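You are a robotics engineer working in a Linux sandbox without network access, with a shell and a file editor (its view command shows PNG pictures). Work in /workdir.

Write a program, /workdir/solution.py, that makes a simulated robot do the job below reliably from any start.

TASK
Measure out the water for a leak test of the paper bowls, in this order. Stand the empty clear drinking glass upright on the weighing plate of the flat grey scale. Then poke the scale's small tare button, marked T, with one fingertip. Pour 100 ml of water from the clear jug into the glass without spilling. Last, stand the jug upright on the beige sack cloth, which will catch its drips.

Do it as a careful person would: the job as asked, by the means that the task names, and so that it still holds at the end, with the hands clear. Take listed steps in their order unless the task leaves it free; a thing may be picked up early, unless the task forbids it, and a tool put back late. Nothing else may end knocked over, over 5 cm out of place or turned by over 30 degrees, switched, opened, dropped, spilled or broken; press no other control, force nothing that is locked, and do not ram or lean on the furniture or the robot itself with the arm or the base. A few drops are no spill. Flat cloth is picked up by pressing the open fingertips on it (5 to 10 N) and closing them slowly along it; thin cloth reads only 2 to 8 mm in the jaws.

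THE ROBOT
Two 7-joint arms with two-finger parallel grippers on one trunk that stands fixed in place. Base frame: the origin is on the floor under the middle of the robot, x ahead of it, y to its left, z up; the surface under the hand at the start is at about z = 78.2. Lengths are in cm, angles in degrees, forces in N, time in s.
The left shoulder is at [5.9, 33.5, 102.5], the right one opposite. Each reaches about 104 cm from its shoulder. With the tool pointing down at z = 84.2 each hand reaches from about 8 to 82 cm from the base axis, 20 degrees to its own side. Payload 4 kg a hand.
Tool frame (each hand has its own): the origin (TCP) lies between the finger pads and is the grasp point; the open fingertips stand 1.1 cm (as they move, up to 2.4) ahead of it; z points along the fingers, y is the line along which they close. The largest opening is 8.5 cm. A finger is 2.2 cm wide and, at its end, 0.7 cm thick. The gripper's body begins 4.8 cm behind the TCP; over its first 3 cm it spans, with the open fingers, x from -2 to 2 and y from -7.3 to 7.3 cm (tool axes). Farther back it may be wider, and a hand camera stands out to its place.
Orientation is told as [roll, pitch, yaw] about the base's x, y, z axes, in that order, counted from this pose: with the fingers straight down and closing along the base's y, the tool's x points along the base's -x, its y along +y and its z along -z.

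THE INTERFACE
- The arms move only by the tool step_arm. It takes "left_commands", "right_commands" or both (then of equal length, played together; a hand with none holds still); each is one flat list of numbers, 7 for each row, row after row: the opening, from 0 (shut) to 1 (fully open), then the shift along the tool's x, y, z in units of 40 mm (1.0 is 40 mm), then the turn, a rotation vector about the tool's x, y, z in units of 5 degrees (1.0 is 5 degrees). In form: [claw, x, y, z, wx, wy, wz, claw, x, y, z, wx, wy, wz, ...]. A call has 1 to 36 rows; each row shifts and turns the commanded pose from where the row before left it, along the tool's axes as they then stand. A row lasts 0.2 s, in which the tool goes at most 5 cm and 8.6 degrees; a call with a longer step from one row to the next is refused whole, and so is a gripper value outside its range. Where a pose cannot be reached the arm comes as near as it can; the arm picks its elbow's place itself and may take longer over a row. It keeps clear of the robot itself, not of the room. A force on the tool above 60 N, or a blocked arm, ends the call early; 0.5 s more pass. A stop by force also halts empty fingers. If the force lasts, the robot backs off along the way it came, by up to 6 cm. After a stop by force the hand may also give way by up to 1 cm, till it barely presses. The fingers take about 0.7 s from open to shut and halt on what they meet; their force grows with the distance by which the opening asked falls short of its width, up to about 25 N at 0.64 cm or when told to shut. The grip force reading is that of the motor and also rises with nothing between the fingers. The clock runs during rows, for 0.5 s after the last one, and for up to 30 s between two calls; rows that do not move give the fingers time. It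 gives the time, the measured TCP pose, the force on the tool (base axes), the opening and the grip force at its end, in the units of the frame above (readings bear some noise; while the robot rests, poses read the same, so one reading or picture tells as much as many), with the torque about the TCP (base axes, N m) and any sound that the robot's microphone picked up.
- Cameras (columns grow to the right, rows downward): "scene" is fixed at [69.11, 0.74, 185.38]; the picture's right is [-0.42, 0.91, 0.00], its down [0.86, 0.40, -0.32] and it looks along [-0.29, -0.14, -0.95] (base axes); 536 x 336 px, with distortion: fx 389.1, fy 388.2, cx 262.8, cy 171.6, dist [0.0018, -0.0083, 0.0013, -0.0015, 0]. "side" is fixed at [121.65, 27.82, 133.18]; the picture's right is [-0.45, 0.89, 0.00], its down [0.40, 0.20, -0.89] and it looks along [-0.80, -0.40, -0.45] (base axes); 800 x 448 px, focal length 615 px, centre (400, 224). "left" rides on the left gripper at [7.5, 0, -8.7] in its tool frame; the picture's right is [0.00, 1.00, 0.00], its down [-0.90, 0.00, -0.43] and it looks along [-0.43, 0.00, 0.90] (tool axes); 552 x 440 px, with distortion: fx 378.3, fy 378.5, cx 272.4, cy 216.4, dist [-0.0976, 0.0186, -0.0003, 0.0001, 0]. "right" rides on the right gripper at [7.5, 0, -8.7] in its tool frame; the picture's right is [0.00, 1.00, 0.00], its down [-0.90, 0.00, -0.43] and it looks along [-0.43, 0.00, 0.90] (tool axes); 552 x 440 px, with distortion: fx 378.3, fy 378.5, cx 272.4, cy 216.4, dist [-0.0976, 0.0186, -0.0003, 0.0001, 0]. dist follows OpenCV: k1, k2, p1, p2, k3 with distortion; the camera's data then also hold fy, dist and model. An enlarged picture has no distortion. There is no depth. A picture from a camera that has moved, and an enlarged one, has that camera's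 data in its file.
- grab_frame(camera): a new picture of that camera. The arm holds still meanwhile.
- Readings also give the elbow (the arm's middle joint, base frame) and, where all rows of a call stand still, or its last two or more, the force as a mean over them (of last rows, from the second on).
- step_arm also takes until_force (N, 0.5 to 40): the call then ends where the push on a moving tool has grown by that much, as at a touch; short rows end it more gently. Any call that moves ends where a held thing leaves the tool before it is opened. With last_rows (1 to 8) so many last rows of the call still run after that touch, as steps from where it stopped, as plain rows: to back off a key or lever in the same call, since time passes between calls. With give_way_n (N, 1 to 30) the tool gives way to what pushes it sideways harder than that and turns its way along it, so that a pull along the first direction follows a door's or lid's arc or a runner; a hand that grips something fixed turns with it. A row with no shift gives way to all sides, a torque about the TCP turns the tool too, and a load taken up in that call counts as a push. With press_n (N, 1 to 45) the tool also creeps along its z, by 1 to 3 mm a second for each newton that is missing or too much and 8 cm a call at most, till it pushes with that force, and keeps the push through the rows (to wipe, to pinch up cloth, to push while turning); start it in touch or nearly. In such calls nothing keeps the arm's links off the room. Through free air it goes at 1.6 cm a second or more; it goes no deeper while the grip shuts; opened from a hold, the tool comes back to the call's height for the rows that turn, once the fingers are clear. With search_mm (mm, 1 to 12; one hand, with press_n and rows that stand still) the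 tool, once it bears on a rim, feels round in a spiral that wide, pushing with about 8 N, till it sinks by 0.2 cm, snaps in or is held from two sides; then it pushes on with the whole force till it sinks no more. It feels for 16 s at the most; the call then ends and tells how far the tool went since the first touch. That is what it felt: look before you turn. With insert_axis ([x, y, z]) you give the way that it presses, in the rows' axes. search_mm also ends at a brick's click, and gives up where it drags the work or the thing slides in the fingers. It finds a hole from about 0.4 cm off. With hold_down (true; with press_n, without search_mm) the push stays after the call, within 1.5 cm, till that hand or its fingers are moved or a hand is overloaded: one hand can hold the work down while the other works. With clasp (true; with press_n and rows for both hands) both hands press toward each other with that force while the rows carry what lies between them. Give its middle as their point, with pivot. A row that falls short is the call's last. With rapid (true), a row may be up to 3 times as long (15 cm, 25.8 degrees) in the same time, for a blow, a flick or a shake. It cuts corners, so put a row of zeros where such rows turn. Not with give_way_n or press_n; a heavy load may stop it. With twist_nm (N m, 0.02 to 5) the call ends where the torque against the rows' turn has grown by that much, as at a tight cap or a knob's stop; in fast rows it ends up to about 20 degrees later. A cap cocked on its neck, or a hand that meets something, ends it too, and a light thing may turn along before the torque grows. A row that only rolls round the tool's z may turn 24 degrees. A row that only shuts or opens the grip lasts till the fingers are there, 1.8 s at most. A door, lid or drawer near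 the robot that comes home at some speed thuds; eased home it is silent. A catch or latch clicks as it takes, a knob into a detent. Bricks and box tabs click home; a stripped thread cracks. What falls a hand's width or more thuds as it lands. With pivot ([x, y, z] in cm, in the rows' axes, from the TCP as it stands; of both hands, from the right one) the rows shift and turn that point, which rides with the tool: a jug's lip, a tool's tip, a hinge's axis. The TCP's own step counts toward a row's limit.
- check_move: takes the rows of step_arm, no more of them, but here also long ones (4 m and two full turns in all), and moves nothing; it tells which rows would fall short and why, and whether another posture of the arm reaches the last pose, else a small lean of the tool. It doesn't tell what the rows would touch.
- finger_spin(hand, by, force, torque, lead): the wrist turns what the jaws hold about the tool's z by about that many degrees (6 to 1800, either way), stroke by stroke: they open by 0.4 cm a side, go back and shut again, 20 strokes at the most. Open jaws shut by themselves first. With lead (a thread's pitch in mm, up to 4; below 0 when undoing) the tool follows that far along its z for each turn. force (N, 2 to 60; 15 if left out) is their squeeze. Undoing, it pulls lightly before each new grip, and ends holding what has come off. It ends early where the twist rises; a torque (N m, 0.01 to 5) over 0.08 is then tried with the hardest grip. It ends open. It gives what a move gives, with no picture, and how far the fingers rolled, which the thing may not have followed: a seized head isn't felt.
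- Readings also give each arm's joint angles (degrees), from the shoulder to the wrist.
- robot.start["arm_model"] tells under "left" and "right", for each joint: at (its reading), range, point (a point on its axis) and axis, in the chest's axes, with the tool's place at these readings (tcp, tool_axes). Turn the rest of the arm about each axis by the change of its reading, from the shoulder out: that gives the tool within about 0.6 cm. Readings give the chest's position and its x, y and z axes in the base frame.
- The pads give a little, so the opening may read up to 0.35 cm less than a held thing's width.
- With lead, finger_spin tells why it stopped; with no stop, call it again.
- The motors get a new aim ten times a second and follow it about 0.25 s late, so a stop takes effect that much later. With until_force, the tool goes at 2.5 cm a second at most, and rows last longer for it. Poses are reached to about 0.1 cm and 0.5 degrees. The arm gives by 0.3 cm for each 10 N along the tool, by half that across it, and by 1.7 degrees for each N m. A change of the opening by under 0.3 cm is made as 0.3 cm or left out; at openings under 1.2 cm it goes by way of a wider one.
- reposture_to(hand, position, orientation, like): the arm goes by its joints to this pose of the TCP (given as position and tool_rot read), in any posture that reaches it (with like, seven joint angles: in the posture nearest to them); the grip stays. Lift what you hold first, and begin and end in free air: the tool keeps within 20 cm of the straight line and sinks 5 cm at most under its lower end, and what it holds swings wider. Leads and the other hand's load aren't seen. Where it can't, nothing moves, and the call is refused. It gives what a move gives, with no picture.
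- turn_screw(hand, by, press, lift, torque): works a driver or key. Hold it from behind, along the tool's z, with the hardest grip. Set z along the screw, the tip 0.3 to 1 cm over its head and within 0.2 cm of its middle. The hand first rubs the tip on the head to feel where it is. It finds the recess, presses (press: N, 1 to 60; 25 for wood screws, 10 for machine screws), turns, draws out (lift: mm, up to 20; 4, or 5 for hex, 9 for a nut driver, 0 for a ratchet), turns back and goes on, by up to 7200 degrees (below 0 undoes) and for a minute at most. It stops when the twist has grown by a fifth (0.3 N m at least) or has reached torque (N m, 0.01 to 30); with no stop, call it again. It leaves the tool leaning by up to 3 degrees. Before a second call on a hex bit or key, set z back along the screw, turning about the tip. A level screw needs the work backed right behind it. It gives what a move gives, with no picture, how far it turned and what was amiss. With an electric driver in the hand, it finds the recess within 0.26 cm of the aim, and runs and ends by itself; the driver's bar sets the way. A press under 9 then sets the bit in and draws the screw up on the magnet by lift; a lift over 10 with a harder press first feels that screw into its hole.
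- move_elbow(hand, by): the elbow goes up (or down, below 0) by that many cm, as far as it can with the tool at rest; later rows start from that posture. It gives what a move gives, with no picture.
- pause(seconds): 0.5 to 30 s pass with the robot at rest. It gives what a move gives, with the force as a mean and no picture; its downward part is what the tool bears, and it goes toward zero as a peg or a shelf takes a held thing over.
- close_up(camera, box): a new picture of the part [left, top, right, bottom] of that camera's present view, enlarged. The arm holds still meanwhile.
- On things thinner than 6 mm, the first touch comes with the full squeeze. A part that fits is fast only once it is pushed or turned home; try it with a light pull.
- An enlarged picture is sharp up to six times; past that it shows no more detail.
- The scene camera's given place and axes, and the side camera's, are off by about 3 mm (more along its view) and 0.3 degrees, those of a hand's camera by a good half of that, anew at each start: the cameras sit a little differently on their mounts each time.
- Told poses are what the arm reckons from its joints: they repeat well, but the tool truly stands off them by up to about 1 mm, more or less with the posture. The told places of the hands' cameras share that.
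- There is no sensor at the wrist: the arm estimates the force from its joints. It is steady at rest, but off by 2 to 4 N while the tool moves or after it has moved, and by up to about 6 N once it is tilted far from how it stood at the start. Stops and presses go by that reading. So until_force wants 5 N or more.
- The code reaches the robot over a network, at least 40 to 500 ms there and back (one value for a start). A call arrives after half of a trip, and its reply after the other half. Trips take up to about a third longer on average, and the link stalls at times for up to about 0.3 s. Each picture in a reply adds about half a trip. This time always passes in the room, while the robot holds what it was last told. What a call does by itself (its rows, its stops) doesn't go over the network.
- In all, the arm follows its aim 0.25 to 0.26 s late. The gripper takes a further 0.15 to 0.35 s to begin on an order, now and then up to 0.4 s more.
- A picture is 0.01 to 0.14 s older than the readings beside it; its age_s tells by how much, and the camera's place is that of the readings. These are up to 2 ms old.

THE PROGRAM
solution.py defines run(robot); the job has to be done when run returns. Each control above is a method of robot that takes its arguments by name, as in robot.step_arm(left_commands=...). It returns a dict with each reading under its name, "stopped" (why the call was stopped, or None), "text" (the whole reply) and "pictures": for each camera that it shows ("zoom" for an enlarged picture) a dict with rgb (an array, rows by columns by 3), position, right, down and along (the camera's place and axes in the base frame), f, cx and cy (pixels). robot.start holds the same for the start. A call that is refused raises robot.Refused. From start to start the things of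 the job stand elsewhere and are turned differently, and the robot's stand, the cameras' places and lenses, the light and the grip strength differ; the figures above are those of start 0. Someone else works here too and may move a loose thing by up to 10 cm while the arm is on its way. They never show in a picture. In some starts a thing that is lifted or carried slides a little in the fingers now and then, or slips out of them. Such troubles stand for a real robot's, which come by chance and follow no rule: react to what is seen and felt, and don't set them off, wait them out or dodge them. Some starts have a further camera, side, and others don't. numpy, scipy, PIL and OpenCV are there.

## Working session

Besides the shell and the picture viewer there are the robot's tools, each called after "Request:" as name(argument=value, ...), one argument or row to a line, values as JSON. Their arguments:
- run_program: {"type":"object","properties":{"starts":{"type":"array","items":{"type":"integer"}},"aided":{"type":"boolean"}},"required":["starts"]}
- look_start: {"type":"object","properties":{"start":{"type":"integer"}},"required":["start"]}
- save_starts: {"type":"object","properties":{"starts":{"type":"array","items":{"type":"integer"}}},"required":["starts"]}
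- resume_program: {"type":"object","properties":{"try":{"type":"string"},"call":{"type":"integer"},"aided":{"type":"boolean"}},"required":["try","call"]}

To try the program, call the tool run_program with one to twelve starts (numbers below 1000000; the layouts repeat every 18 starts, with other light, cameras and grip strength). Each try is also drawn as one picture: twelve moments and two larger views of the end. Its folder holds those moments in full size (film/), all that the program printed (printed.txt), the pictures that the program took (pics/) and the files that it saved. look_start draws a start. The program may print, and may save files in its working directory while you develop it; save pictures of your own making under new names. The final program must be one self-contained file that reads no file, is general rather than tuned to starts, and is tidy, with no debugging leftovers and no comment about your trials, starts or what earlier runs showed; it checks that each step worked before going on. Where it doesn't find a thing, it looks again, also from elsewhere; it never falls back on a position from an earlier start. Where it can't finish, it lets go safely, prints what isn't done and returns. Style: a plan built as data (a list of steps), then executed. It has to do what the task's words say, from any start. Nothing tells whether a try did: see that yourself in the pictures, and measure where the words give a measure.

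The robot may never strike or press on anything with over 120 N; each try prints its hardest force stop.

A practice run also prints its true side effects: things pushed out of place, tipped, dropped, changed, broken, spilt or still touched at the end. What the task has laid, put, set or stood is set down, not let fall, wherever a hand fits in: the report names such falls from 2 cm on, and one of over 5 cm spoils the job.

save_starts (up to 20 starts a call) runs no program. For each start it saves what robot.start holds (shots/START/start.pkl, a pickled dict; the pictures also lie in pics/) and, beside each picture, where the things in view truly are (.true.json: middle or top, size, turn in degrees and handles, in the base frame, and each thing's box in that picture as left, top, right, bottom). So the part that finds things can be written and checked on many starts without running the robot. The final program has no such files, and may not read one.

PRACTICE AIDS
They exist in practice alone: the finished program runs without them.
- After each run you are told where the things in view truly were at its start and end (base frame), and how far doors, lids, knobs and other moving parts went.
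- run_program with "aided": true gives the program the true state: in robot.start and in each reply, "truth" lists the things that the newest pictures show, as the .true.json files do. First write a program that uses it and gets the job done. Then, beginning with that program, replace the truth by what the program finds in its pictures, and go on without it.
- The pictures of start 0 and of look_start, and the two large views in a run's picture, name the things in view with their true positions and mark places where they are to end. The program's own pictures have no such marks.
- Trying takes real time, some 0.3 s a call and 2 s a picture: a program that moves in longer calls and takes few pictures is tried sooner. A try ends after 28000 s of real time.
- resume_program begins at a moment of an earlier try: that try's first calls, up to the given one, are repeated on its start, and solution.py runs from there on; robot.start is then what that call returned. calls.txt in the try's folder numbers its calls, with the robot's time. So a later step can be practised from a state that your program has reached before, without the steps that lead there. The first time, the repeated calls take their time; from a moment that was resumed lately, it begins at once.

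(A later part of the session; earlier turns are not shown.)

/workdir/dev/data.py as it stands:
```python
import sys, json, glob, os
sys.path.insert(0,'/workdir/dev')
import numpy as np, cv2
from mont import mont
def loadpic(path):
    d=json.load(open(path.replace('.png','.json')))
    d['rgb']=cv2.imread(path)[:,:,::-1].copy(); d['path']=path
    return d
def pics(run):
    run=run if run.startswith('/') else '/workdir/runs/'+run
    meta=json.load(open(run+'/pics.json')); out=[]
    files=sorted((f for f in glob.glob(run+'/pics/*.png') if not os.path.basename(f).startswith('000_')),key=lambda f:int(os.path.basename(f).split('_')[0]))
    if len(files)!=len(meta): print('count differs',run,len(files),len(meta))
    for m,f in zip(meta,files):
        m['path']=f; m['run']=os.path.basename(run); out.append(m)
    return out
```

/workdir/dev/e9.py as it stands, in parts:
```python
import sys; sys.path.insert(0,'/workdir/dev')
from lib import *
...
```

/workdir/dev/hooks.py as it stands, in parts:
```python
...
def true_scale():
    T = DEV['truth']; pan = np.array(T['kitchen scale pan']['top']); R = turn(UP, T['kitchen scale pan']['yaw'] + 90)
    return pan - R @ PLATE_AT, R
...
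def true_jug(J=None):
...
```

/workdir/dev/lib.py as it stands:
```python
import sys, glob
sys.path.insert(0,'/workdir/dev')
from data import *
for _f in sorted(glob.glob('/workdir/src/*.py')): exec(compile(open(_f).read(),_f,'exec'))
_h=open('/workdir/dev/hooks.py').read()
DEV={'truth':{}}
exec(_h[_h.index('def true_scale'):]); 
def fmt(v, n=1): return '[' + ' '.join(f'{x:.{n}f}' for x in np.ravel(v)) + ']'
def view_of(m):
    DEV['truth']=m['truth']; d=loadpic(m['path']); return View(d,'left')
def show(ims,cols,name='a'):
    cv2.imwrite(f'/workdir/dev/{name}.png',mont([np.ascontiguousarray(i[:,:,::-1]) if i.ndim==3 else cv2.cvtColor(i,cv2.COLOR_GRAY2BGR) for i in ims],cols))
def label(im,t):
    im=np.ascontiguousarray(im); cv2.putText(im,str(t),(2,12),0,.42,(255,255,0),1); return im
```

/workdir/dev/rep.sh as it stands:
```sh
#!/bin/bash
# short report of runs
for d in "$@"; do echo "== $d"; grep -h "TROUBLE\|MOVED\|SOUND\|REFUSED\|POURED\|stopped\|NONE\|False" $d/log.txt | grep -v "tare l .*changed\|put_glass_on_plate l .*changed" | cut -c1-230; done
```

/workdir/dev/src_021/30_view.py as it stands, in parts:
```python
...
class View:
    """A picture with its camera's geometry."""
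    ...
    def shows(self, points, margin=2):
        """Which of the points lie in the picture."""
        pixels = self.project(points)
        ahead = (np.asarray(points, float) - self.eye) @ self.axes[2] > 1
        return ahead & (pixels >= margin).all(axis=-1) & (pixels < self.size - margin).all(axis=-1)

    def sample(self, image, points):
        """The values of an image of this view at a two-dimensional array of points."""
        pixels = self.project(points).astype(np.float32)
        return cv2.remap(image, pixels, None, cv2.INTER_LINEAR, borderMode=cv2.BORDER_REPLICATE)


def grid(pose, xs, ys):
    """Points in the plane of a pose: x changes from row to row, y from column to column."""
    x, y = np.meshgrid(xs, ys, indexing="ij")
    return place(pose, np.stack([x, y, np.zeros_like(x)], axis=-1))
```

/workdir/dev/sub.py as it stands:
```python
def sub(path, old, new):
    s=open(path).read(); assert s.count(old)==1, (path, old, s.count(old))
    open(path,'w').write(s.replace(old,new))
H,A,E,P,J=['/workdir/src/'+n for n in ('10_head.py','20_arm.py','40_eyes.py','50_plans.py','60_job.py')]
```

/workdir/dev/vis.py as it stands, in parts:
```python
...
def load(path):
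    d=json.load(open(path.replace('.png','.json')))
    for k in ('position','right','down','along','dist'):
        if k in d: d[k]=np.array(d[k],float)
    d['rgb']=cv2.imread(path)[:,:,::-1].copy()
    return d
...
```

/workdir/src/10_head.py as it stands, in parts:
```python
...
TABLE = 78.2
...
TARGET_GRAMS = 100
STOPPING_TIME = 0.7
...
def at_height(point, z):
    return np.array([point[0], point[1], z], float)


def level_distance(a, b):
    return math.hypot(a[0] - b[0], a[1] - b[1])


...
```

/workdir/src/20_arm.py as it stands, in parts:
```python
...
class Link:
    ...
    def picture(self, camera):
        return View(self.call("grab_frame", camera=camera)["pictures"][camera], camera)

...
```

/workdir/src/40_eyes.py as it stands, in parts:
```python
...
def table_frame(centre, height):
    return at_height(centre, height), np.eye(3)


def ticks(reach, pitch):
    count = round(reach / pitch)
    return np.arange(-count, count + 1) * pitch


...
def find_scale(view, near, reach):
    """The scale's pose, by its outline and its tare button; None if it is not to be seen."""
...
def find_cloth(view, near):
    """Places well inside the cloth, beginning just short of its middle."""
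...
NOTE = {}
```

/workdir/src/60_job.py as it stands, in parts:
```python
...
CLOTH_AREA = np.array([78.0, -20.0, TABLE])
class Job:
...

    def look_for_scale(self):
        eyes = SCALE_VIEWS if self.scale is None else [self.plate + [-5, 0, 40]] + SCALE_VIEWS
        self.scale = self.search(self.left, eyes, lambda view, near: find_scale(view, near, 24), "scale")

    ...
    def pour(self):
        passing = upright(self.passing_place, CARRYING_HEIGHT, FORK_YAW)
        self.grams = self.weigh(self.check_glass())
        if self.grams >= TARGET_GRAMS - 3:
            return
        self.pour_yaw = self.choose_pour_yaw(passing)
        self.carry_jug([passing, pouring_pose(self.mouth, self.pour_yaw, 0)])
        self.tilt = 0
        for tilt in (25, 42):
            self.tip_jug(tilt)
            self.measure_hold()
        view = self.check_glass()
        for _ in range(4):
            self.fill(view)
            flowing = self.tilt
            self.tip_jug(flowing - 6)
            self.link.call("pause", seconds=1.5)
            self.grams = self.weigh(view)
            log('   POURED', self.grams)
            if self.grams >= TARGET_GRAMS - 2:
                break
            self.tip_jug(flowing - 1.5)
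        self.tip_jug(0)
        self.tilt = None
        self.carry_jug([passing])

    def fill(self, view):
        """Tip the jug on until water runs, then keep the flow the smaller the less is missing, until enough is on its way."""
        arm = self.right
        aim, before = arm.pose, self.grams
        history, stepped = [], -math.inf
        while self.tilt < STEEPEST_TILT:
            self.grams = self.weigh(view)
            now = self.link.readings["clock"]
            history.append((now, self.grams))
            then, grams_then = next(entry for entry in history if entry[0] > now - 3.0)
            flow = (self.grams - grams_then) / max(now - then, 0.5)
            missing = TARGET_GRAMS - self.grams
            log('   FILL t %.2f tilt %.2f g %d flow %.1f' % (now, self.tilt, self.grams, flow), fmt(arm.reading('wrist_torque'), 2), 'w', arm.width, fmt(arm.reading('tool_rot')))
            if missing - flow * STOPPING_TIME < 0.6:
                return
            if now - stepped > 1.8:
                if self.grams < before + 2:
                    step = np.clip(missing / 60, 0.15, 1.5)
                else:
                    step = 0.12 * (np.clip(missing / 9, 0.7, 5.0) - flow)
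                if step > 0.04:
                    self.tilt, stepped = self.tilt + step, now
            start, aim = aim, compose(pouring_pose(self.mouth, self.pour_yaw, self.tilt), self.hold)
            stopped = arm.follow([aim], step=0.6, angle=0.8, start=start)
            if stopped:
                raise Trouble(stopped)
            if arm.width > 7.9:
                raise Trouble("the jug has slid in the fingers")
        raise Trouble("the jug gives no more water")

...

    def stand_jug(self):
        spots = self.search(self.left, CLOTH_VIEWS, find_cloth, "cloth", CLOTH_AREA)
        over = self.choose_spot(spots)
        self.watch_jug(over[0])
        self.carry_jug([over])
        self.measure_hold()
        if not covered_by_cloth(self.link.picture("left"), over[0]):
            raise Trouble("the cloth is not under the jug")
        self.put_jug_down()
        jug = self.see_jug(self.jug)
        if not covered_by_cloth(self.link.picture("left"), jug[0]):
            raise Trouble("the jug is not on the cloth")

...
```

Request:
run_program(
  starts=[10,13,14,15,16,17],
  aided=true,
)

```text
start 10: the program ran to its end; ended at 388 s after 303 calls; force stops 0; side effects: none; picture: runs/025_start10/film.png
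truly, at the start (base frame, cm): tumbler middle [34.0, 35.2, 82.8], turned -155.0 degrees; kitchen scale pan top [43.3, 10.0, 80.0], turned -90.0 degrees; kitchen scale tare button middle [32.9, 4.5, 80.1], slid to -0.0 (shut 0.0, open 0.2); water jug middle [46.6, -32.0, 88.7], turned 96.0 degrees; sack cloth middle [80.7, -15.9, 79.0], its own corners [[69.3, 15.0, 78.3], [54.2, -29.8, 78.5], [91.3, -47.5, 79.4], [107.5, 0.1, 78.8]], 94% lying open; kitchen scale middle [41.5, 10.0, 79.1], turned -90.0 degrees; paper offcut middle [61.3, 31.8, 78.7], turned -89.0 degrees
truly, at the end (base frame, cm): tumbler middle [43.4, 9.7, 84.6], turned -154.0 degrees; kitchen scale pan top [43.3, 10.0, 80.0], turned -90.0 degrees; kitchen scale tare button middle [32.9, 4.5, 80.1], slid to -0.0 (shut 0.0, open 0.2); water jug middle [77.0, -18.0, 88.8], turned -59.0 degrees; sack cloth middle [80.4, -16.1, 78.8], its own corners [[69.3, 15.0, 78.3], [53.6, -31.1, 78.5], [91.3, -47.4, 79.4], [107.6, 0.1, 78.8]], 96% lying open; kitchen scale middle [41.5, 10.0, 79.1], turned -90.0 degrees; mobile phone middle [76.7, -52.8, 78.6], turned -114.0 degrees
truly, parts that move: kitchen scale tare button slides from 0 (shut) to 2 (open) mm: -0 at the start, -0 to 2 on the way, -0 at the end
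Trouble (turn the jug's handle to the hand): the right hand did not get there: stopped in row 6 (right hand): the force on the tool changed by as much as was asked; the commanded pose now lies on the row's line, as far along as the tool got
Done: the scale shows 101 g.

start 13: the program ran to its end; ended at 335 s after 190 calls; force stops 0; side effects: none; picture: runs/025_start13/film.png
truly, at the start (base frame, cm): tumbler middle [51.4, 27.9, 82.8], turned -114.0 degrees; kitchen scale pan top [48.3, 0.0, 80.0], turned -90.0 degrees; kitchen scale tare button middle [37.9, -5.5, 80.1], slid to -0.0 (shut 0.0, open 0.2); water jug middle [46.6, -29.7, 88.7], turned -127.0 degrees; sack cloth middle [85.7, -25.9, 79.0], its own corners [[74.3, 5.0, 78.3], [59.2, -39.9, 78.5], [96.3, -57.5, 79.4], [112.5, -9.9, 78.8]], 94% lying open; kitchen scale middle [46.5, 0.0, 79.1], turned -90.0 degrees
truly, at the end (base frame, cm): tumbler middle [48.6, -0.3, 84.6], turned -106.0 degrees; kitchen scale pan top [48.3, 0.0, 80.0], turned -90.0 degrees; kitchen scale tare button middle [37.9, -5.5, 80.1], slid to -0.0 (shut 0.0, open 0.2); water jug middle [82.7, -20.3, 88.8], turned -74.0 degrees; sack cloth middle [85.4, -26.1, 78.8], its own corners [[74.4, 5.1, 78.3], [58.7, -41.2, 78.5], [96.3, -57.4, 79.6], [112.6, -10.0, 78.8]], 96% lying open; kitchen scale middle [46.5, 0.0, 79.1], turned -90.0 degrees
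truly, parts that move: kitchen scale tare button slides from 0 (shut) to 2 (open) mm: -0 at the start, -0 to 2 on the way, -0 at the end
Done: the scale shows 98 g.

start 14: the program ran to its end; ended at 304 s after 272 calls; force stops 0; side effects: none; picture: runs/025_start14/film.png
truly, at the start (base frame, cm): tumbler middle [33.9, 28.7, 82.8], turned 33.0 degrees; kitchen scale pan top [43.3, 5.0, 80.0], turned -90.0 degrees; kitchen scale tare button middle [32.9, -0.5, 80.1], slid to -0.0 (shut 0.0, open 0.2); water jug middle [41.0, -40.6, 88.7], turned 163.0 degrees; sack cloth middle [80.7, -20.9, 79.0], its own corners [[69.3, 10.0, 78.3], [54.2, -34.8, 78.5], [91.3, -52.5, 79.4], [107.5, -4.9, 78.8]], 94% lying open; kitchen scale middle [41.5, 5.0, 79.1], turned -90.0 degrees; paper offcut middle [61.3, 26.8, 78.7], turned -89.0 degrees; paper offcut middle [60.2, 32.3, 78.5], turned -90.0 degrees; paper offcut middle [64.6, 24.4, 78.5], turned -86.0 degrees; long paper trimming middle [63.6, 31.0, 79.2], its own corners [[56.8, 36.6, 79.0], [60.0, 32.0, 79.6], [71.0, 26.0, 78.5], [57.9, 37.5, 78.9]], 100% lying open; paper offcut middle [65.1, 28.7, 78.7], turned -90.0 degrees; paper offcut middle [62.4, 33.0, 78.7], turned -90.0 degrees; paper offcut middle [63.4, 32.4, 78.9], turned -89.0 degrees; paper offcut middle [62.0, 36.6, 80.9], turned -99.0 degrees; paper offcut middle [70.4, 31.3, 80.6], turned -90.0 degrees; paper offcut middle [61.6, 37.9, 78.4], turned -90.0 degrees
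truly, at the end (base frame, cm): tumbler middle [43.5, 5.1, 84.6], turned 33.0 degrees; kitchen scale pan top [43.3, 5.0, 80.0], turned -90.0 degrees; kitchen scale tare button middle [32.9, -0.5, 80.1], slid to -0.0 (shut 0.0, open 0.2); water jug middle [77.2, -17.8, 88.8], turned -58.0 degrees; sack cloth middle [80.4, -21.1, 78.8], its own corners [[69.4, 10.1, 78.3], [53.7, -36.2, 78.5], [91.3, -52.4, 79.6], [107.6, -4.9, 78.8]], 96% lying open; kitchen scale middle [41.5, 5.0, 79.1], turned -90.0 degrees
truly, parts that move: kitchen scale tare button slides from 0 (shut) to 2 (open) mm: -0 at the start, -0 to 1.1 on the way, -0 at the end
Done: the scale shows 100 g.

start 15: the program ran to its end; ended at 308 s after 275 calls; force stops 0; side effects: none; picture: runs/025_start15/film.png
truly, at the start (base frame, cm): tumbler middle [42.1, 35.7, 82.8], turned 43.0 degrees; kitchen scale pan top [43.3, 5.0, 80.0], turned -90.0 degrees; kitchen scale tare button middle [32.9, -0.5, 80.1], slid to -0.0 (shut 0.0, open 0.2); water jug middle [42.0, -24.4, 88.7], turned 132.0 degrees; sack cloth middle [80.7, -20.9, 79.0], its own corners [[69.3, 10.0, 78.3], [54.2, -34.8, 78.5], [91.3, -52.5, 79.4], [107.5, -4.9, 78.8]], 94% lying open; kitchen scale middle [41.5, 5.0, 79.1], turned -90.0 degrees; paper offcut middle [61.3, 26.8, 78.7], turned -89.0 degrees; paper offcut middle [60.2, 32.3, 78.5], turned -90.0 degrees; long paper trimming middle [63.6, 31.0, 79.2], its own corners [[56.8, 36.6, 79.0], [60.0, 32.0, 79.6], [71.0, 26.0, 78.5], [57.9, 37.5, 78.9]], 100% lying open; paper offcut middle [62.0, 36.6, 80.9], turned -99.0 degrees; paper offcut middle [62.4, 33.0, 78.7], turned -90.0 degrees; paper offcut middle [64.6, 24.4, 78.5],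 turned -86.0 degrees; paper offcut middle [65.1, 28.7, 78.7], turned -90.0 degrees; paper offcut middle [63.4, 32.4, 78.9], turned -89.0 degrees; paper offcut middle [61.6, 37.9, 78.4], turned -90.0 degrees; paper offcut middle [70.4, 31.3, 80.6], turned -90.0 degrees
truly, at the end (base frame, cm): tumbler middle [43.4, 5.0, 84.6], turned 45.0 degrees; kitchen scale pan top [43.3, 5.0, 80.0], turned -90.0 degrees; kitchen scale tare button middle [32.9, -0.5, 80.1], slid to -0.0 (shut 0.0, open 0.2); water jug middle [77.3, -19.8, 88.8], turned -58.0 degrees; sack cloth middle [80.4, -21.1, 78.8], its own corners [[69.3, 10.0, 78.3], [53.6, -36.2, 78.5], [91.3, -52.4, 79.6], [107.6, -4.9, 78.8]], 96% lying open; kitchen scale middle [41.5, 5.0, 79.1], turned -90.0 degrees
truly, parts that move: kitchen scale tare button slides from 0 (shut) to 2 (open) mm: -0 at the start, -0 to 2 on the way, -0 at the end
Trouble (stand the glass on the weighing plate): the glass is not where it was
Done: the scale shows 98 g.

start 16: the program ran to its end; ended at 318 s after 328 calls; force stops 0; side effects: none; picture: runs/025_start16/film.png
truly, at the start (base frame, cm): tumbler middle [48.4, 26.7, 82.8], turned 180.0 degrees; kitchen scale pan top [48.3, 10.0, 80.0], turned -90.0 degrees; kitchen scale tare button middle [37.9, 4.5, 80.1], slid to -0.0 (shut 0.0, open 0.2); water jug middle [41.4, -19.4, 88.7], turned -45.0 degrees; sack cloth middle [85.7, -15.9, 79.0], its own corners [[74.3, 15.0, 78.3], [59.2, -29.9, 78.5], [96.3, -47.5, 79.4], [112.5, 0.1, 78.8]], 94% lying open; kitchen scale middle [46.5, 10.0, 79.1], turned -90.0 degrees
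truly, at the end (base frame, cm): tumbler middle [48.4, 10.0, 84.6], turned 180.0 degrees; kitchen scale pan top [48.3, 10.0, 80.0], turned -90.0 degrees; kitchen scale tare button middle [37.9, 4.5, 80.1], slid to -0.0 (shut 0.0, open 0.2); water jug middle [81.2, -16.0, 88.8], turned -60.0 degrees; sack cloth middle [85.4, -16.1, 78.8], its own corners [[74.3, 15.0, 78.3], [58.6, -31.1, 78.5], [96.3, -47.4, 79.5], [112.6, 0.1, 78.8]], 96% lying open; kitchen scale middle [46.5, 10.0, 79.1], turned -90.0 degrees; mobile phone middle [81.7, -52.8, 78.6], turned -114.0 degrees
truly, parts that move: kitchen scale tare button slides from 0 (shut) to 2 (open) mm: -0 at the start, -0 to 2 on the way, -0 at the end
Trouble (stand the glass on the weighing plate): the glass is not where it was
Done: the scale shows 104 g.

start 17: the program ran to its end; ended at 307 s after 304 calls; force stops 0; side effects: none; picture: runs/025_start17/film.png
truly, at the start (base frame, cm): tumbler middle [48.6, 20.7, 82.8], turned -40.0 degrees; kitchen scale pan top [43.3, 5.0, 80.0], turned -90.0 degrees; kitchen scale tare button middle [32.9, -0.5, 80.1], slid to -0.0 (shut 0.0, open 0.2); water jug middle [41.3, -25.9, 88.7], turned -76.0 degrees; sack cloth middle [80.7, -20.9, 79.0], its own corners [[69.3, 10.0, 78.3], [54.2, -34.8, 78.5], [91.3, -52.5, 79.4], [107.5, -4.9, 78.8]], 94% lying open; kitchen scale middle [41.5, 5.0, 79.1], turned -90.0 degrees; paper offcut middle [61.3, 26.8, 78.7], turned -89.0 degrees; paper offcut middle [64.6, 24.4, 78.5], turned -86.0 degrees; paper offcut middle [60.2, 32.3, 78.5], turned -90.0 degrees; long paper trimming middle [63.6, 31.0, 79.2], its own corners [[56.8, 36.6, 79.0], [60.0, 32.0, 79.6], [71.0, 26.0, 78.5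], [57.9, 37.5, 78.9]], 100% lying open; paper offcut middle [65.1, 28.7, 78.7], turned -90.0 degrees; paper offcut middle [62.4, 33.0, 78.7], turned -90.0 degrees; paper offcut middle [63.4, 32.4, 78.9], turned -89.0 degrees; paper offcut middle [62.0, 36.6, 80.9], turned -99.0 degrees; paper offcut middle [70.4, 31.3, 80.6], turned -90.0 degrees; paper offcut middle [61.6, 37.9, 78.4], turned -90.0 degrees
truly, at the end (base frame, cm): tumbler middle [43.5, 4.9, 84.6], turned -39.0 degrees; kitchen scale pan top [43.3, 5.0, 80.0], turned -90.0 degrees; kitchen scale tare button middle [32.9, -0.5, 80.1], slid to -0.0 (shut 0.0, open 0.2); water jug middle [77.1, -20.1, 88.8], turned -60.0 degrees; sack cloth middle [80.4, -21.1, 78.8], its own corners [[69.3, 10.0, 78.3], [53.6, -36.2, 78.5], [91.3, -52.4, 79.6], [107.6, -4.9, 78.8]], 96% lying open; kitchen scale middle [41.5, 5.0, 79.1], turned -90.0 degrees
truly, parts that move: kitchen scale tare button slides from 0 (shut) to 2 (open) mm: -0 at the start, -0 to 2 on the way, -0 at the end
Done: the scale shows 101 g.
```

```bash
cd /workdir; dev/rep.sh runs/025_* | cut -c1-150; grep -h "INHAND\|rim_drop" runs/025_start10/log.txt | cut -c1-80 | head -24; grep -h "turn_jug>g\|leave_wall" runs/025_start10/log.txt | cut -c1-125 | head -12;  for d in runs/025_*; do grep -h "FILL\|POURED" $d/log.txt | cut -c1-46 | tail -5 | tr '\n' '|' | sed 's/   FILL//g; s/\[[^|]*//g'; echo; done; grep -h "FILL" runs/025_start13/log.txt | cut -c1-46| sed 's/   FILL//g; s/\[[^|]*//g' | tail -40 | tr '\n' '|'
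```

```text
== runs/025_start10
   EYE find_glass NONE strength=0.18 g78.2=0.62 g80.0=0.46
25 step_arm stand_glass>put_glass_on_plate>_call2 l t56.7 [43.6 9.7 86.7] [0 0 180] F [1.5 1.0 -1.9] w 7.72 g 23.4 q [28 30 -5 102 3 48 -34] stopped i
   !! MOVED water jug [46.6, -31.8, 90.2] -> [46.3, -29.9, 88.7] 99.0 0
60 step_arm turn_jug>go>_call2 r t121.4 [42.2 -32.8 97.6] [1 0 -83] F [-3.4 -1.9 0.5] w 1.04 g 2.0 q [-4 11 -4 108 1 60 96] stopped in row 6 (right ha
   TROUBLE the right hand did not get there: stopped in row 6 (right hand): the force on the tool changed by as much as was asked; the commanded pose 
61 step_arm _run_code>leave_wall>_call2 r t123.3 [42.3 -32.8 97.5] [2 0 -83] F [-0.5 -0.9 -3.2] w 0.53 g 21.8 q [-4 11 -4 108 0 59 96] stopped in row 
   POURED 101
== runs/025_start13
22 step_arm stand_glass>put_glass_on_plate>_call2 l t56.4 [48.7 -0.3 87.0] [0 0 -180] F [-0.6 -0.2 -2.6] w 7.79 g 28.4 q [43 41 8 81 -6 58 -33] stoppe
   POURED 98
== runs/025_start14
22 step_arm stand_glass>put_glass_on_plate>_call2 l t47.3 [43.4 5.2 86.8] [-0 0 180] F [-2.2 1.6 -0.8] w 7.88 g 43.9 q [40 32 4 98 -3 50 -34] stopped 
36 step_arm _run_code>tare>_call2 l t74.8 [32.0 3.3 82.0] [11 -0 14] F [-1.8 1.4 2.6] w 8.57 g 1.5 q [57 36 7 104 1 50 114] stopped in row 11 (left ha
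   POURED 100
== runs/025_start15
   !! MOVED tumbler [42.1, 35.7, 82.8] -> [43.4, 29.7, 82.8] 40.0 0
   !! MOVED tumbler [43.4, 29.7, 82.8] -> [43.5, 29.2, 82.8] 40.0 0
   EYE find_glass NONE strength=0.10 g78.2=0.12 g80.0=0.23
   TROUBLE the glass is not where it was
38 step_arm stand_glass>put_glass_on_plate>_call2 l t65.2 [43.2 5.0 86.9] [0 0 180] F [-0.4 -0.8 -1.3] w 7.88 g 34.1 q [42 32 8 98 -6 50 -32] stopped 
   POURED 98
== runs/025_start16
   !! MOVED tumbler [48.4, 26.7, 82.8] -> [43.5, 29.8, 82.8] 180.0 0
   EYE find_glass NONE strength=0.19 g78.2=0.31 g80.0=0.47
   TROUBLE the glass is not where it was
   !! MOVED tumbler [43.5, 29.8, 82.8] -> [41.9, 30.9, 82.8] -180.0 0
37 step_arm stand_glass>put_glass_on_plate>_call2 l t63.9 [48.4 10.0 86.8] [0 0 180] F [0.1 -1.2 -2.0] w 7.76 g 33.9 q [46 36 26 95 -19 54 -12] stoppe
   POURED 97
   POURED 104
== runs/025_start17
22 step_arm stand_glass>put_glass_on_plate>_call2 l t44.5 [43.5 5.0 86.9] [0 0 -180] F [1.1 -2.0 -1.8] w 7.92 g 20.8 q [36 32 -1 98 0 50 -37] stopped 
   POURED 96
   POURED 101
   INHAND glass [-0.24 0.01 0.10] tilt 0 foot 78.2
   EYE rim_drop 0.25 darkness=0.36
   INHAND glass [-0.21 -0.05 0.11] tilt 0 foot 79.9
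   INHAND glass [-0.23 0.03 0.09] tilt 0 foot 81.4
   EYE rim_drop 0.30 darkness=0.36
   INHAND glass [-0.27 -0.02 0.04] tilt 0 foot 81.4
   EYE rim_drop 0.30 darkness=0.36
   INHAND glass [-0.21 0.08 0.07] tilt 0 foot 81.4
   INHAND glass [-0.24 -0.02 0.07] tilt 0 foot 80.0
   INHAND jug dz -0.03 tilt 0 foot 78.2
   INHAND jug dz -0.27 tilt 3 foot 79.3
   INHAND jug dz -2.05 tilt 0 foot 78.2
   INHAND jug dz 0.04 tilt 0 foot 78.2
   INHAND jug dz -0.24 tilt 3 foot 79.3
   INHAND jug dz -0.29 tilt 3 foot 79.5
   INHAND jug dz -0.29 tilt 4 foot 79.5
   INHAND jug dz -0.04 tilt 0 foot 78.2
52 step_arm turn_jug>grip>_call2 r t108.8 [42.5 -34.8 115.5] [0 0 -84] F [-0.3 -0.4 -0.1] w 4.23 g 0.1 q [-5 7 -2 79 0 94 99]
53 step_arm turn_jug>go>_call2 r t109.9 [42.5 -34.7 111.5] [0 0 -83] F [-0.8 0.8 1.0] w 4.23 g 0.1 q [-5 7 -2 86 0 87 99]  
55 step_arm turn_jug>go>_call2 r t112.0 [42.5 -34.8 102.0] [0 -0 -84] F [-0.6 -0.8 0.3] w 4.23 g 0.1 q [-5 10 -3 101 0 69 99]
57 step_arm turn_jug>go>_call2 r t115.8 [42.5 -34.8 95.5] [-0 0 -83] F [-0.1 0.5 0.6] w 4.23 g 0.1 q [-5 14 -3 108 1 58 99]  
58 step_arm turn_jug>grip>_call2 r t117.6 [42.4 -34.9 95.5] [-1 0 -84] F [-1.5 -1.6 1.5] w 0.65 g 23.8 q [-5 14 -3 108 1 59 9
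59 step_arm turn_jug>go>_call2 r t119.5 [42.6 -34.6 97.3] [0 -0 -83] F [0.4 -0.2 -14.7] w 0.8 g 24.0 q [-5 12 -3 107 1 60 99]
60 step_arm turn_jug>go>_call2 r t121.4 [42.2 -32.8 97.6] [1 0 -83] F [-3.4 -1.9 0.5] w 1.04 g 2.0 q [-4 11 -4 108 1 60 96] s
61 step_arm _run_code>leave_wall>_call2 r t123.3 [42.3 -32.8 97.5] [2 0 -83] F [-0.5 -0.9 -3.2] w 0.53 g 21.8 q [-4 11 -4 108
62 step_arm leave_wall>grip>_call2 r t125.0 [42.1 -32.8 97.6] [1 0 -83] F [0.0 -0.4 0.0] w 3.4 g 0.0 q [-4 11 -4 108 1 60 96]
63 step_arm _run_code>leave_wall>_call2 r t127.3 [42.1 -32.8 105.6] [1 0 -83] F [-0.8 0.9 -0.2] w 3.4 g 0.0 q [-4 7 -4 97 0 7
64 step_arm leave_wall>rise>_call2 r t128.6 [42.1 -32.8 113.0] [1 0 -83] F [0.3 -0.4 -0.9] w 3.4 g 0.1 q [-4 6 -4 85 0 88 96]
65 step_arm leave_wall>grip>_call2 r t130.5 [42.1 -32.8 112.9] [1 -0 -83] F [0.3 -0.4 -0.9] w 8.52 g 0.1 q [-4 6 -4 85 0 88 9
 t 338.50 tilt 71.30 g 96 flow 0.8 | t 339.80 tilt 71.30 g 97 flow 0.8 | t 341.00 tilt 71.30 g 98 flow 0.8 | t 342.30 tilt 71.30 g 99 flow 0.8 |   POURED 101|
 t 277.10 tilt 71.89 g 94 flow 1.1 | t 278.90 tilt 71.89 g 95 flow 0.6 | t 280.70 tilt 71.89 g 97 flow 1.1 | t 282.70 tilt 71.89 g 99 flow 1.0 |   POURED 98|
 t 257.50 tilt 72.04 g 96 flow 1.0 | t 258.50 tilt 72.04 g 97 flow 1.0 | t 259.40 tilt 72.04 g 98 flow 1.0 | t 260.40 tilt 72.04 g 99 flow 1.0 |   POURED 100|
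 t 261.80 tilt 71.36 g 96 flow 1.8 | t 262.70 tilt 71.36 g 97 flow 1.4 | t 263.60 tilt 71.36 g 98 flow 1.4 | t 264.60 tilt 71.36 g 99 flow 1.1 |   POURED 98|
 t 274.60 tilt 70.75 g 98 flow 0.0 | t 275.60 tilt 70.75 g 98 flow 0.0 | t 276.50 tilt 70.90 g 98 flow 0.0 | t 277.40 tilt 70.90 g 100 flow 0.7 |   POURED 104|
 t 262.30 tilt 70.62 g 97 flow 0.0 | t 263.30 tilt 70.77 g 97 flow 0.0 | t 264.40 tilt 70.77 g 98 flow 0.5 | t 265.40 tilt 70.77 g 100 flow 1.4 |   POURED 101|
 t 209.40 tilt 42.00 g 0 flow 0.0 | t 213.40 tilt 43.50 g 0 flow 0.0 | t 215.40 tilt 45.00 g 0 flow 0.0 | t 217.50 tilt 46.50 g 0 flow 0.0 | t 219.50 tilt 48.00 g 0 flow 0.0 | t 221.50 tilt 49.50 g 0 flow 0.0 | t 223.70 tilt 51.00 g 0 flow 0.0 | t 225.70 tilt 52.50 g 0 flow 0.0 | t 227.60 tilt 54.00 g 0 flow 0.0 | t 229.60 tilt 55.50 g 0 flow 0.0 | t 231.60 tilt 57.00 g 0 flow 0.0 | t 233.70 tilt 58.50 g 0 flow 0.0 | t 235.60 tilt 60.00 g 0 flow 0.0 | t 237.70 tilt 61.50 g 0 flow 0.0 | t 239.70 tilt 63.00 g 0 flow 0.0 | t 241.80 tilt 64.50 g 0 flow 0.0 | t 243.90 tilt 66.00 g 0 flow 0.0 | t 245.90 tilt 67.50 g 0 flow 0.0 | t 247.80 tilt 69.00 g 0 flow 0.0 | t 249.80 tilt 70.50 g 12 flow 6.0 | t 251.50 tilt 70.50 g 28 flow 9.4 | t 253.30 tilt 70.50 g 38 flow 5.6 | t 255.00 tilt 70.50 g 45 flow 4.1 | t 256.80 tilt 70.61 g 48 flow 1.7 | t 258.70 tilt 71.01 g 52 flow 2.1 | t 260.60 tilt 71.35 g 60 flow 4.2 | t 262.30 tilt 71.35 g 68 flow 4.7 | t 264.10 tilt 71.35 g 73 flow 2.8 | t 266.00 tilt 71.35 g 75 flow 1.1 | t 267.80 tilt 71.56 g 77 flow 1.1 | t 269.70 tilt 71.73 g 79 flow 1.1 | t 271.50 tilt 71.89 g 85 flow 3.3 | t 273.40 tilt 71.89 g 90 flow 2.6 | t 275.20 tilt 71.89 g 92 flow 1.1 | t 277.10 tilt 71.89 g 94 flow 1.1 | t 278.90 tilt 71.89 g 95 flow 0.6 | t 280.70 tilt 71.89 g 97 flow 1.1 | t 282.70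 tilt 71.89 g 99 flow 1.0 |
```

```bash
cd /workdir; python3 - <<'EOF'
import sys; sys.path.insert(0,'/workdir/dev')
from sub import *
sub(J,"if missing - flow * STOPPING_TIME < 0.6:","if missing <= flow * STOPPING_TIME:")
sub(J,"            if self.grams >= TARGET_GRAMS - 2:\n                break","            if self.grams >= TARGET_GRAMS - 3:\n                break")
EOF
ls shots | tr '\n' ' '; ls shots/$(ls shots | head -1)/pics; cat dev/stress.py | head -40
```

```text
0 1 10 11 12 13 14 15 16 17 2 3 4 5 6 7 8 9 000_left.json
000_left.png
000_left.true.json
000_right.json
000_right.png
000_right.true.json
000_scene.json
000_scene.png
000_scene.true.json
000_side.json
000_side.png
000_side.true.json
def stress(job, hold0, tilt_too=True):
    arm = job.right
    job.link.picture('right')
    jug0 = true_jug(); hold = compose(invert(jug0), arm.pose)
    def rel(tag):
        p = true_jug(); d = compose(invert(compose(arm.pose, invert(hold))), p)
        print(tag, 't%.1f' % job.link.readings['clock'], 'z %.1f' % p[0][2], 'rot', fmt(np.degrees(turn_vector(d[1])), 0), 'tcp', fmt(place(invert(p), arm.pose[0])), 'w', arm.width, 'g', arm.reading('finger_force'), 'Fz', arm.reading('ft_force')[2])
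        return np.degrees(np.linalg.norm(turn_vector(d[1])))
    rel('shut')
    p0 = arm.pose
    arm.follow([shifted(p0, UP * 1.0)], step=0.3); rel('up')
    arm.follow([shifted(p0, UP * 3)], step=0.5); rel('up'); job.link.picture('right'); job.see_jug(true_jug())
    for k in [1,2,3,4,3,2,3,4]:
        s = arm.follow([shifted(p0, np.array([3.0 * k, 2.0 * k, 3.0]))], step=1.5)
        if rel(k) > 35 or s: print(s); return
    base = compose(arm.pose, invert(hold)); mid = place(base, [0, 0, 10])
    for t in (20, 40, 60, 40, 20, 0):
        R = base[1] @ turn(Y, -t)
        s = arm.follow([compose((mid + UP * min(t, 20) / 10 - R @ [0, 0, 10], R), hold)], step=1.5, angle=3)
        if rel('tilt %d' % t) > 35 or s: print(s); return
        if t == 60: job.link.picture('right'); job.see_jug(true_jug())
```

Request:
save_starts(
  starts=[200,201,202,203,204,205,206,207,208,209,210,211,212,213,214,215,216,217,218,219],
)

```text
shots/200: start.pkl, pics/000_scene.true.json, pics/000_right.true.json, pics/000_left.true.json, pics/000_side.true.json
shots/201: start.pkl, pics/000_scene.true.json, pics/000_right.true.json, pics/000_left.true.json, pics/000_side.true.json
shots/202: start.pkl, pics/000_scene.true.json, pics/000_right.true.json, pics/000_left.true.json, pics/000_side.true.json
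shots/203: start.pkl, pics/000_scene.true.json, pics/000_right.true.json, pics/000_left.true.json, pics/000_side.true.json
shots/204: start.pkl, pics/000_scene.true.json, pics/000_right.true.json, pics/000_left.true.json, pics/000_side.true.json
shots/205: start.pkl, pics/000_scene.true.json, pics/000_right.true.json, pics/000_left.true.json, pics/000_side.true.json
shots/206: start.pkl, pics/000_scene.true.json, pics/000_right.true.json, pics/000_left.true.json, pics/000_side.true.json
shots/207: start.pkl, pics/000_scene.true.json, pics/000_right.true.json, pics/000_left.true.json, pics/000_side.true.json
shots/208: start.pkl, pics/000_scene.true.json, pics/000_right.true.json, pics/000_left.true.json, pics/000_side.true.json
shots/209: start.pkl, pics/000_scene.true.json, pics/000_right.true.json, pics/000_left.true.json, pics/000_side.true.json
shots/210: start.pkl, pics/000_scene.true.json, pics/000_right.true.json, pics/000_left.true.json, pics/000_side.true.json
shots/211: start.pkl, pics/000_scene.true.json, pics/000_right.true.json, pics/000_left.true.json, pics/000_side.true.json
shots/212: start.pkl, pics/000_scene.true.json, pics/000_right.true.json, pics/000_left.true.json, pics/000_side.true.json
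shots/213: start.pkl, pics/000_scene.true.json, pics/000_right.true.json, pics/000_left.true.json, pics/000_side.true.json
shots/214: start.pkl, pics/000_scene.true.json, pics/000_right.true.json, pics/000_left.true.json, pics/000_side.true.json
shots/215: start.pkl, pics/000_scene.true.json, pics/000_right.true.json, pics/000_left.true.json, pics/000_side.true.json
shots/216: start.pkl, pics/000_scene.true.json, pics/000_right.true.json, pics/000_left.true.json, pics/000_side.true.json
shots/217: start.pkl, pics/000_scene.true.json, pics/000_right.true.json, pics/000_left.true.json, pics/000_side.true.json
shots/218: start.pkl, pics/000_scene.true.json, pics/000_right.true.json, pics/000_left.true.json, pics/000_side.true.json
shots/219: start.pkl, pics/000_scene.true.json, pics/000_right.true.json, pics/000_left.true.json, pics/000_side.true.json
```

```bash
cd /workdir; cat > dev/e10.py <<'EOF'
import sys; sys.path.insert(0,'/workdir/dev')
from lib import *
import pickle
ims=[]
for s in sorted(map(int,os.listdir('/workdir/shots'))):
    row=[]
    for cam in ('left','right'):
        d=loadpic(f'/workdir/shots/{s}/pics/000_{cam}.png'); rgb=cv2.GaussianBlur(d['rgb'].astype(np.float32),(0,0),1)+4
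        r=rgb[...,0]/rgb[...,1]
        red=r>1.3; 
        v=View(d,cam); T={t['name']:t for t in (lambda t: t['things'] if isinstance(t,dict) else t)(json.load(open(f'/workdir/shots/{s}/pics/000_{cam}.true.json')))}
        sc=''
        if 'kitchen scale pan' in T:
            p=grid(table_frame(T['kitchen scale pan']['top'],80),ticks(4,.5),ticks(6,.5)); ok=v.shows(p)
            if ok.sum()>20: sc='scale r/g %.2f rel %.2f'%(np.median(v.sample(r,p)[ok]), np.median(v.sample(rgb[...,1].copy(),p)[ok])/np.median(rgb[...,1][r>1.5]))
        row.append('%s r/g %.2f %.2f G %3.0f noise %.1f %s'%(cam[0],*np.percentile(r[red],[10,50]),np.median(rgb[...,1][red]), np.median(np.abs(d['rgb'][...,1]+4-rgb[...,1])[red])*1.48,sc))
        if s>=200 and cam=='left': ims.append(label(cv2.resize(d['rgb'],None,fx=.4,fy=.4),s))
    print(s,' | '.join(row))
show(ims,5)
EOF
python3 dev/e10.py
```

```text
0 l r/g 1.36 1.59 G  87 noise 1.8 scale r/g 1.00 rel 1.90 | r r/g 1.37 1.57 G  70 noise 1.8 scale r/g 0.96 rel 2.15
1 l r/g 1.36 1.59 G  85 noise 0.8 scale r/g 0.98 rel 1.93 | r r/g 1.38 1.56 G  75 noise 0.9 scale r/g 0.95 rel 2.07
2 l r/g 1.38 1.57 G  84 noise 1.0 scale r/g 0.97 rel 2.07 | r r/g 1.34 1.50 G  77 noise 1.3 scale r/g 0.96 rel 2.16
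3 l r/g 1.35 1.58 G  83 noise 2.0 scale r/g 0.99 rel 1.95 | r r/g 1.39 1.58 G  64 noise 1.2 scale r/g 0.97 rel 1.98
4 l r/g 1.37 1.58 G  72 noise 0.8 scale r/g 0.98 rel 2.01 | r r/g 1.38 1.54 G  66 noise 1.9 scale r/g 0.95 rel 2.14
5 l r/g 1.37 1.61 G  77 noise 0.7 scale r/g 0.99 rel 1.95 | r r/g 1.37 1.57 G  71 noise 1.3 scale r/g 0.97 rel 2.10
6 l r/g 1.38 1.63 G  73 noise 1.2 scale r/g 1.00 rel 2.01 | r r/g 1.37 1.54 G  64 noise 0.7 scale r/g 0.95 rel 1.95
7 l r/g 1.36 1.51 G  68 noise 0.9 scale r/g 0.92 rel 2.05 | r r/g 1.37 1.57 G  65 noise 1.1 scale r/g 0.94 rel 2.06
8 l r/g 1.37 1.64 G  71 noise 1.2 scale r/g 1.01 rel 1.87 | r r/g 1.37 1.53 G  72 noise 1.0 scale r/g 0.96 rel 2.01
9 l r/g 1.36 1.54 G  77 noise 0.9 scale r/g 0.94 rel 2.04 | r r/g 1.37 1.56 G  68 noise 1.6 scale r/g 0.94 rel 2.02
10 l r/g 1.36 1.54 G  74 noise 2.0 scale r/g 0.95 rel 2.01 | r r/g 1.36 1.52 G  65 noise 1.1 scale r/g 0.93 rel 2.10
11 l r/g 1.38 1.56 G  91 noise 1.9 scale r/g 0.97 rel 1.84 | r r/g 1.37 1.55 G  78 noise 1.2 scale r/g 0.95 rel 1.99
12 l r/g 1.37 1.57 G  74 noise 1.5 scale r/g 0.97 rel 2.15 | r r/g 1.38 1.57 G  79 noise 0.8 scale r/g 0.96 rel 2.09
13 l r/g 1.36 1.54 G  99 noise 1.1 scale r/g 0.96 rel 1.98 | r r/g 1.36 1.59 G  93 noise 0.8 scale r/g 1.01 rel 1.97
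14 l r/g 1.39 1.66 G  73 noise 1.5 scale r/g 1.03 rel 1.95 | r r/g 1.40 1.65 G  60 noise 1.8 scale r/g 1.01 rel 1.97
15 l r/g 1.36 1.57 G  84 noise 2.1 scale r/g 0.99 rel 1.89 | r r/g 1.37 1.54 G  69 noise 1.3 scale r/g 0.95 rel 2.13
16 l r/g 1.37 1.52 G  77 noise 1.7 scale r/g 0.93 rel 2.06 | r r/g 1.38 1.56 G  52 noise 0.7 scale r/g 0.92 rel 2.14
17 l r/g 1.38 1.62 G  84 noise 0.7 scale r/g 0.99 rel 1.97 | r r/g 1.38 1.66 G  86 noise 2.0 scale r/g 1.04 rel 2.03
200 l r/g 1.39 1.63 G  66 noise 0.7 scale r/g 1.00 rel 2.00 | r r/g 1.34 1.51 G  74 noise 1.2 scale r/g 0.98 rel 2.07
201 l r/g 1.34 1.46 G  81 noise 0.9 scale r/g 0.90 rel 1.99 | r r/g 1.37 1.56 G  72 noise 0.7 scale r/g 0.97 rel 2.00
202 l r/g 1.39 1.65 G  70 noise 0.9 scale r/g 1.04 rel 1.95 | r r/g 1.37 1.60 G  60 noise 0.8 scale r/g 0.98 rel 1.99
203 l r/g 1.37 1.61 G  86 noise 1.7 scale r/g 1.00 rel 1.89 | r r/g 1.39 1.61 G  77 noise 1.3 scale r/g 1.00 rel 1.94
204 l r/g 1.38 1.63 G  71 noise 0.8 scale r/g 1.00 rel 1.99 | r r/g 1.37 1.59 G  79 noise 2.0 scale r/g 1.01 rel 2.00
205 l r/g 1.36 1.60 G  70 noise 1.9 scale r/g 1.00 rel 1.97 | r r/g 1.38 1.59 G  62 noise 0.8 scale r/g 0.96 rel 2.09
206 l r/g 1.37 1.58 G  89 noise 1.1 scale r/g 0.99 rel 1.88 | r r/g 1.37 1.59 G  83 noise 1.3 scale r/g 0.99 rel 1.90
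207 l r/g 1.37 1.59 G  72 noise 1.1 scale r/g 0.99 rel 1.94 | r r/g 1.39 1.64 G  66 noise 0.8 scale r/g 1.01 rel 2.10
208 l r/g 1.36 1.57 G  77 noise 1.0 scale r/g 0.97 rel 1.99 | r r/g 1.37 1.51 G  89 noise 0.9 scale r/g 0.95 rel 2.09
209 l r/g 1.36 1.59 G  74 noise 1.9 scale r/g 0.99 rel 1.72 | r r/g 1.38 1.55 G  66 noise 0.7 scale r/g 0.96 rel 1.93
210 l r/g 1.36 1.52 G  79 noise 0.9 scale r/g 0.93 rel 1.99 | r r/g 1.36 1.48 G  78 noise 1.1 scale r/g 0.90 rel 2.15
211 l r/g 1.35 1.50 G  87 noise 0.8 scale r/g 0.94 rel 2.05 | r r/g 1.38 1.56 G  82 noise 1.1 scale r/g 0.97 rel 2.08
212 l r/g 1.36 1.51 G  72 noise 0.7 scale r/g 0.94 rel 2.10 | r r/g 1.38 1.63 G  64 noise 1.4 scale r/g 1.00 rel 2.00
213 l r/g 1.37 1.56 G  77 noise 0.8 scale r/g 0.96 rel 1.95 | r r/g 1.36 1.51 G  76 noise 0.9 scale r/g 0.93 rel 2.06
214 l r/g 1.38 1.58 G  75 noise 0.7 scale r/g 0.97 rel 1.98 | r r/g 1.36 1.52 G  64 noise 1.4 scale r/g 0.91 rel 2.21
215 l r/g 1.37 1.59 G  75 noise 0.9 scale r/g 0.97 rel 1.91 | r r/g 1.41 1.69 G  64 noise 0.8 scale r/g 1.04 rel 2.04
216 l r/g 1.37 1.56 G  86 noise 0.7 scale r/g 0.97 rel 1.96 | r r/g 1.36 1.56 G  92 noise 0.8 scale r/g 0.99 rel 1.95
217 l r/g 1.37 1.61 G  59 noise 0.8 scale r/g 0.98 rel 2.00 | r r/g 1.38 1.56 G  76 noise 2.1 scale r/g 0.95 rel 2.10
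218 l r/g 1.37 1.53 G  84 noise 0.7 scale r/g 0.94 rel 2.08 | r r/g 1.34 1.51 G  55 noise 1.0 scale r/g 0.91 rel 2.26
219 l r/g 1.35 1.50 G  78 noise 0.9 scale r/g 0.92 rel 2.02 | r r/g 1.38 1.57 G  79 noise 0.9 scale r/g 0.98 rel 1.95
```

View /workdir/dev/a.png

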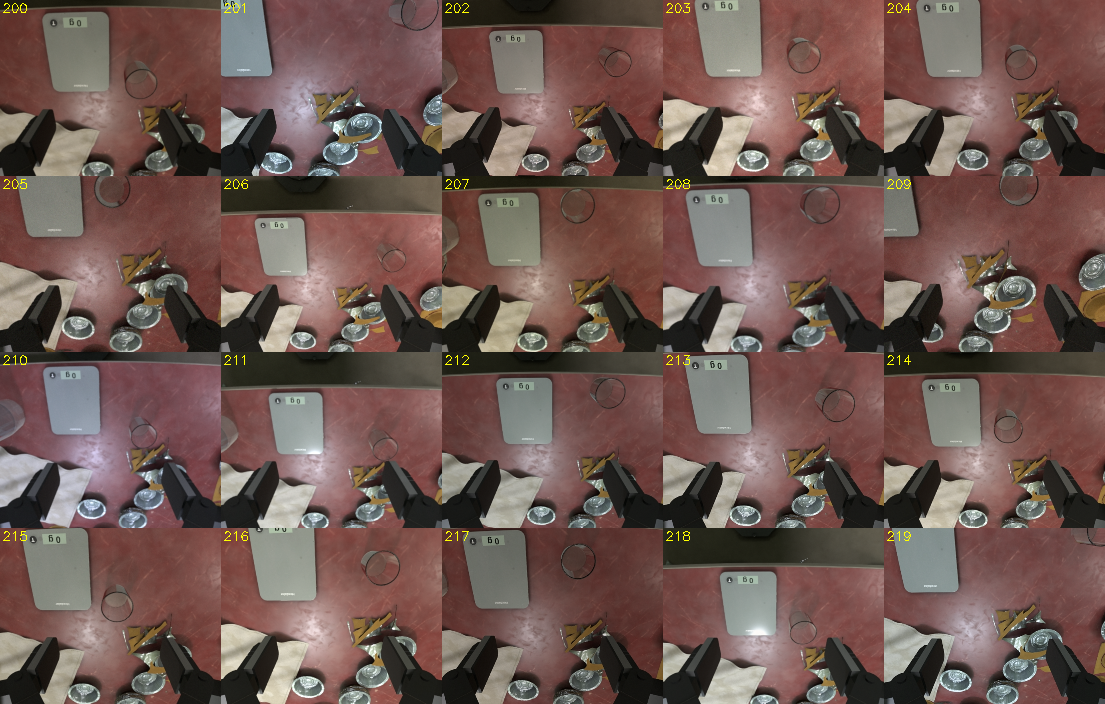

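```bash
cd /workdir; cat > dev/e11.py <<'EOF'
import sys; sys.path.insert(0,'/workdir/dev')
import lib
from lib import *
lo,w=float(sys.argv[1]),float(sys.argv[2])
def redness(rgb):
    smooth = cv2.GaussianBlur(rgb.astype(np.float32), (0, 0), 1.0) + 4
    return np.clip((smooth[..., 0] / smooth[..., 1] - lo) / w, 0, 1)
lib.redness=redness
res={}
for run in sorted(glob.glob('/workdir/runs/02[25]_*'))[::2]:
    ms=pics(run)
    sc=[m for m in ms if 'look_for_scale' in m['who']]; cl=[m for m in ms if 'stand_jug>search' in m['who']]; cv_=[m for m in ms if m['who'].replace('>_call2','').endswith('stand_jug') and m['name']=='grab_frame']
    for g in (0.87,1.0,1.13):
        def V(m):
            v=view_of(m); v.rgb=np.clip(v.rgb*np.array([g,1,1/g]),0,255).astype(np.uint8); return v
        for m in (sc[0],sc[-1]):
            v=V(m); r=find_scale(v,at_height(v.eye,TABLE),24)
            res.setdefault(('scale',g),[]).append('None' if r is None else '%.2f/%.2f'%(level_distance(r[0],true_scale()[0]),NOTE['score']))
        v=V(cl[0]); r=find_cloth(v,CLOTH_AREA); c=DEV['truth']['sack cloth']['centre']
        res.setdefault(('cloth',g),[]).append('None' if r is None else fmt((r[0]-c)[:2],0)+'%.0f'%NOTE['depth'])
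        for m in cv_:
            v=V(m); spot=at_height(true_jug()[0],TABLE); points = grid(table_frame(spot, TABLE), ticks(7.5, 0.25), ticks(7.5, 0.25)); around = np.linalg.norm(points - spot, axis=-1) < 7.5
            res.setdefault(('cover',g),[]).append('%.2f'%redness(v.sample(v.rgb, points))[around].mean())
for k in sorted(res): print(k,' '.join(res[k]))
EOF
python3 dev/e11.py 1.3 0.2 > /tmp/a.txt & python3 dev/e11.py 1.25 0.15 > /tmp/b.txt; wait; cat /tmp/a.txt; echo; cat /tmp/b.txt
```

```text
('cloth', 0.87) [1 -0]22 [0 3]25 [-5 3]20 [1 -0]23 [-5 5]20 [0 -0]23
('cloth', 1.0) [-5 -0]20 [-6 3]20 [-5 3]20 [-5 -0]20 [-5 5]20 [-4 2]19
('cloth', 1.13) [-7 -0]19 [-6 3]20 [-5 3]20 [-7 -0]19 [-5 5]19 [-4 2]19
('cover', 0.87) 0.00 0.00 0.00 0.00 0.00 0.00 0.00 0.00 0.00 0.00 0.00 0.00
('cover', 1.0) 0.00 0.00 0.00 0.00 0.00 0.00 0.00 0.00 0.00 0.00 0.00 0.00
('cover', 1.13) 0.00 0.00 0.00 0.00 0.00 0.00 0.00 0.00 0.00 0.00 0.00 0.00
('scale', 0.87) None 0.25/0.60 None None 0.21/0.77 0.31/0.74 None 0.45/0.63 0.38/0.78 0.10/0.76 None None
('scale', 1.0) 0.35/0.84 0.25/0.76 0.45/0.94 0.51/0.81 0.22/0.86 0.24/0.81 0.41/0.84 0.28/0.79 0.19/0.88 0.12/0.82 0.12/0.77 0.02/0.78
('scale', 1.13) 0.37/0.93 0.25/0.84 0.46/0.97 0.48/0.89 0.19/0.97 0.27/0.93 0.39/0.93 0.39/0.86 0.19/0.97 0.08/0.94 0.15/0.83 0.19/0.84

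('cloth', 0.87) [-5 -0]20 [-4 3]20 [-5 3]20 [-3 2]20 [-5 5]20 [0 -0]23
('cloth', 1.0) [-7 -0]20 [-6 3]20 [-5 3]20 [-5 -0]20 [-5 5]20 [-4 2]19
('cloth', 1.13) [-7 -0]19 [-6 3]20 [-5 3]20 [-7 -0]19 [-7 3]19 [-6 2]19
('cover', 0.87) 0.00 0.00 0.00 0.00 0.00 0.00 0.00 0.00 0.00 0.00 0.00 0.00
('cover', 1.0) 0.00 0.00 0.00 0.00 0.00 0.00 0.00 0.00 0.00 0.00 0.00 0.00
('cover', 1.13) 0.00 0.00 0.00 0.00 0.01 0.01 0.00 0.00 0.03 0.02 0.00 0.00
('scale', 0.87) 0.20/0.79 0.22/0.70 0.48/0.85 0.34/0.77 0.21/0.80 0.28/0.77 0.21/0.79 0.25/0.74 0.19/0.81 0.12/0.78 0.17/0.74 0.32/0.70
('scale', 1.0) 0.35/0.87 0.25/0.78 0.46/0.96 0.48/0.84 0.22/0.92 0.26/0.85 0.41/0.87 0.39/0.82 0.19/0.94 0.08/0.87 0.12/0.79 0.02/0.80
('scale', 1.13) 0.29/0.97 0.22/0.91 0.45/0.98 0.48/0.94 0.19/0.98 0.26/0.98 0.29/0.97 0.34/0.92 0.21/0.98 0.20/0.98 0.15/0.88 0.18/0.90
```

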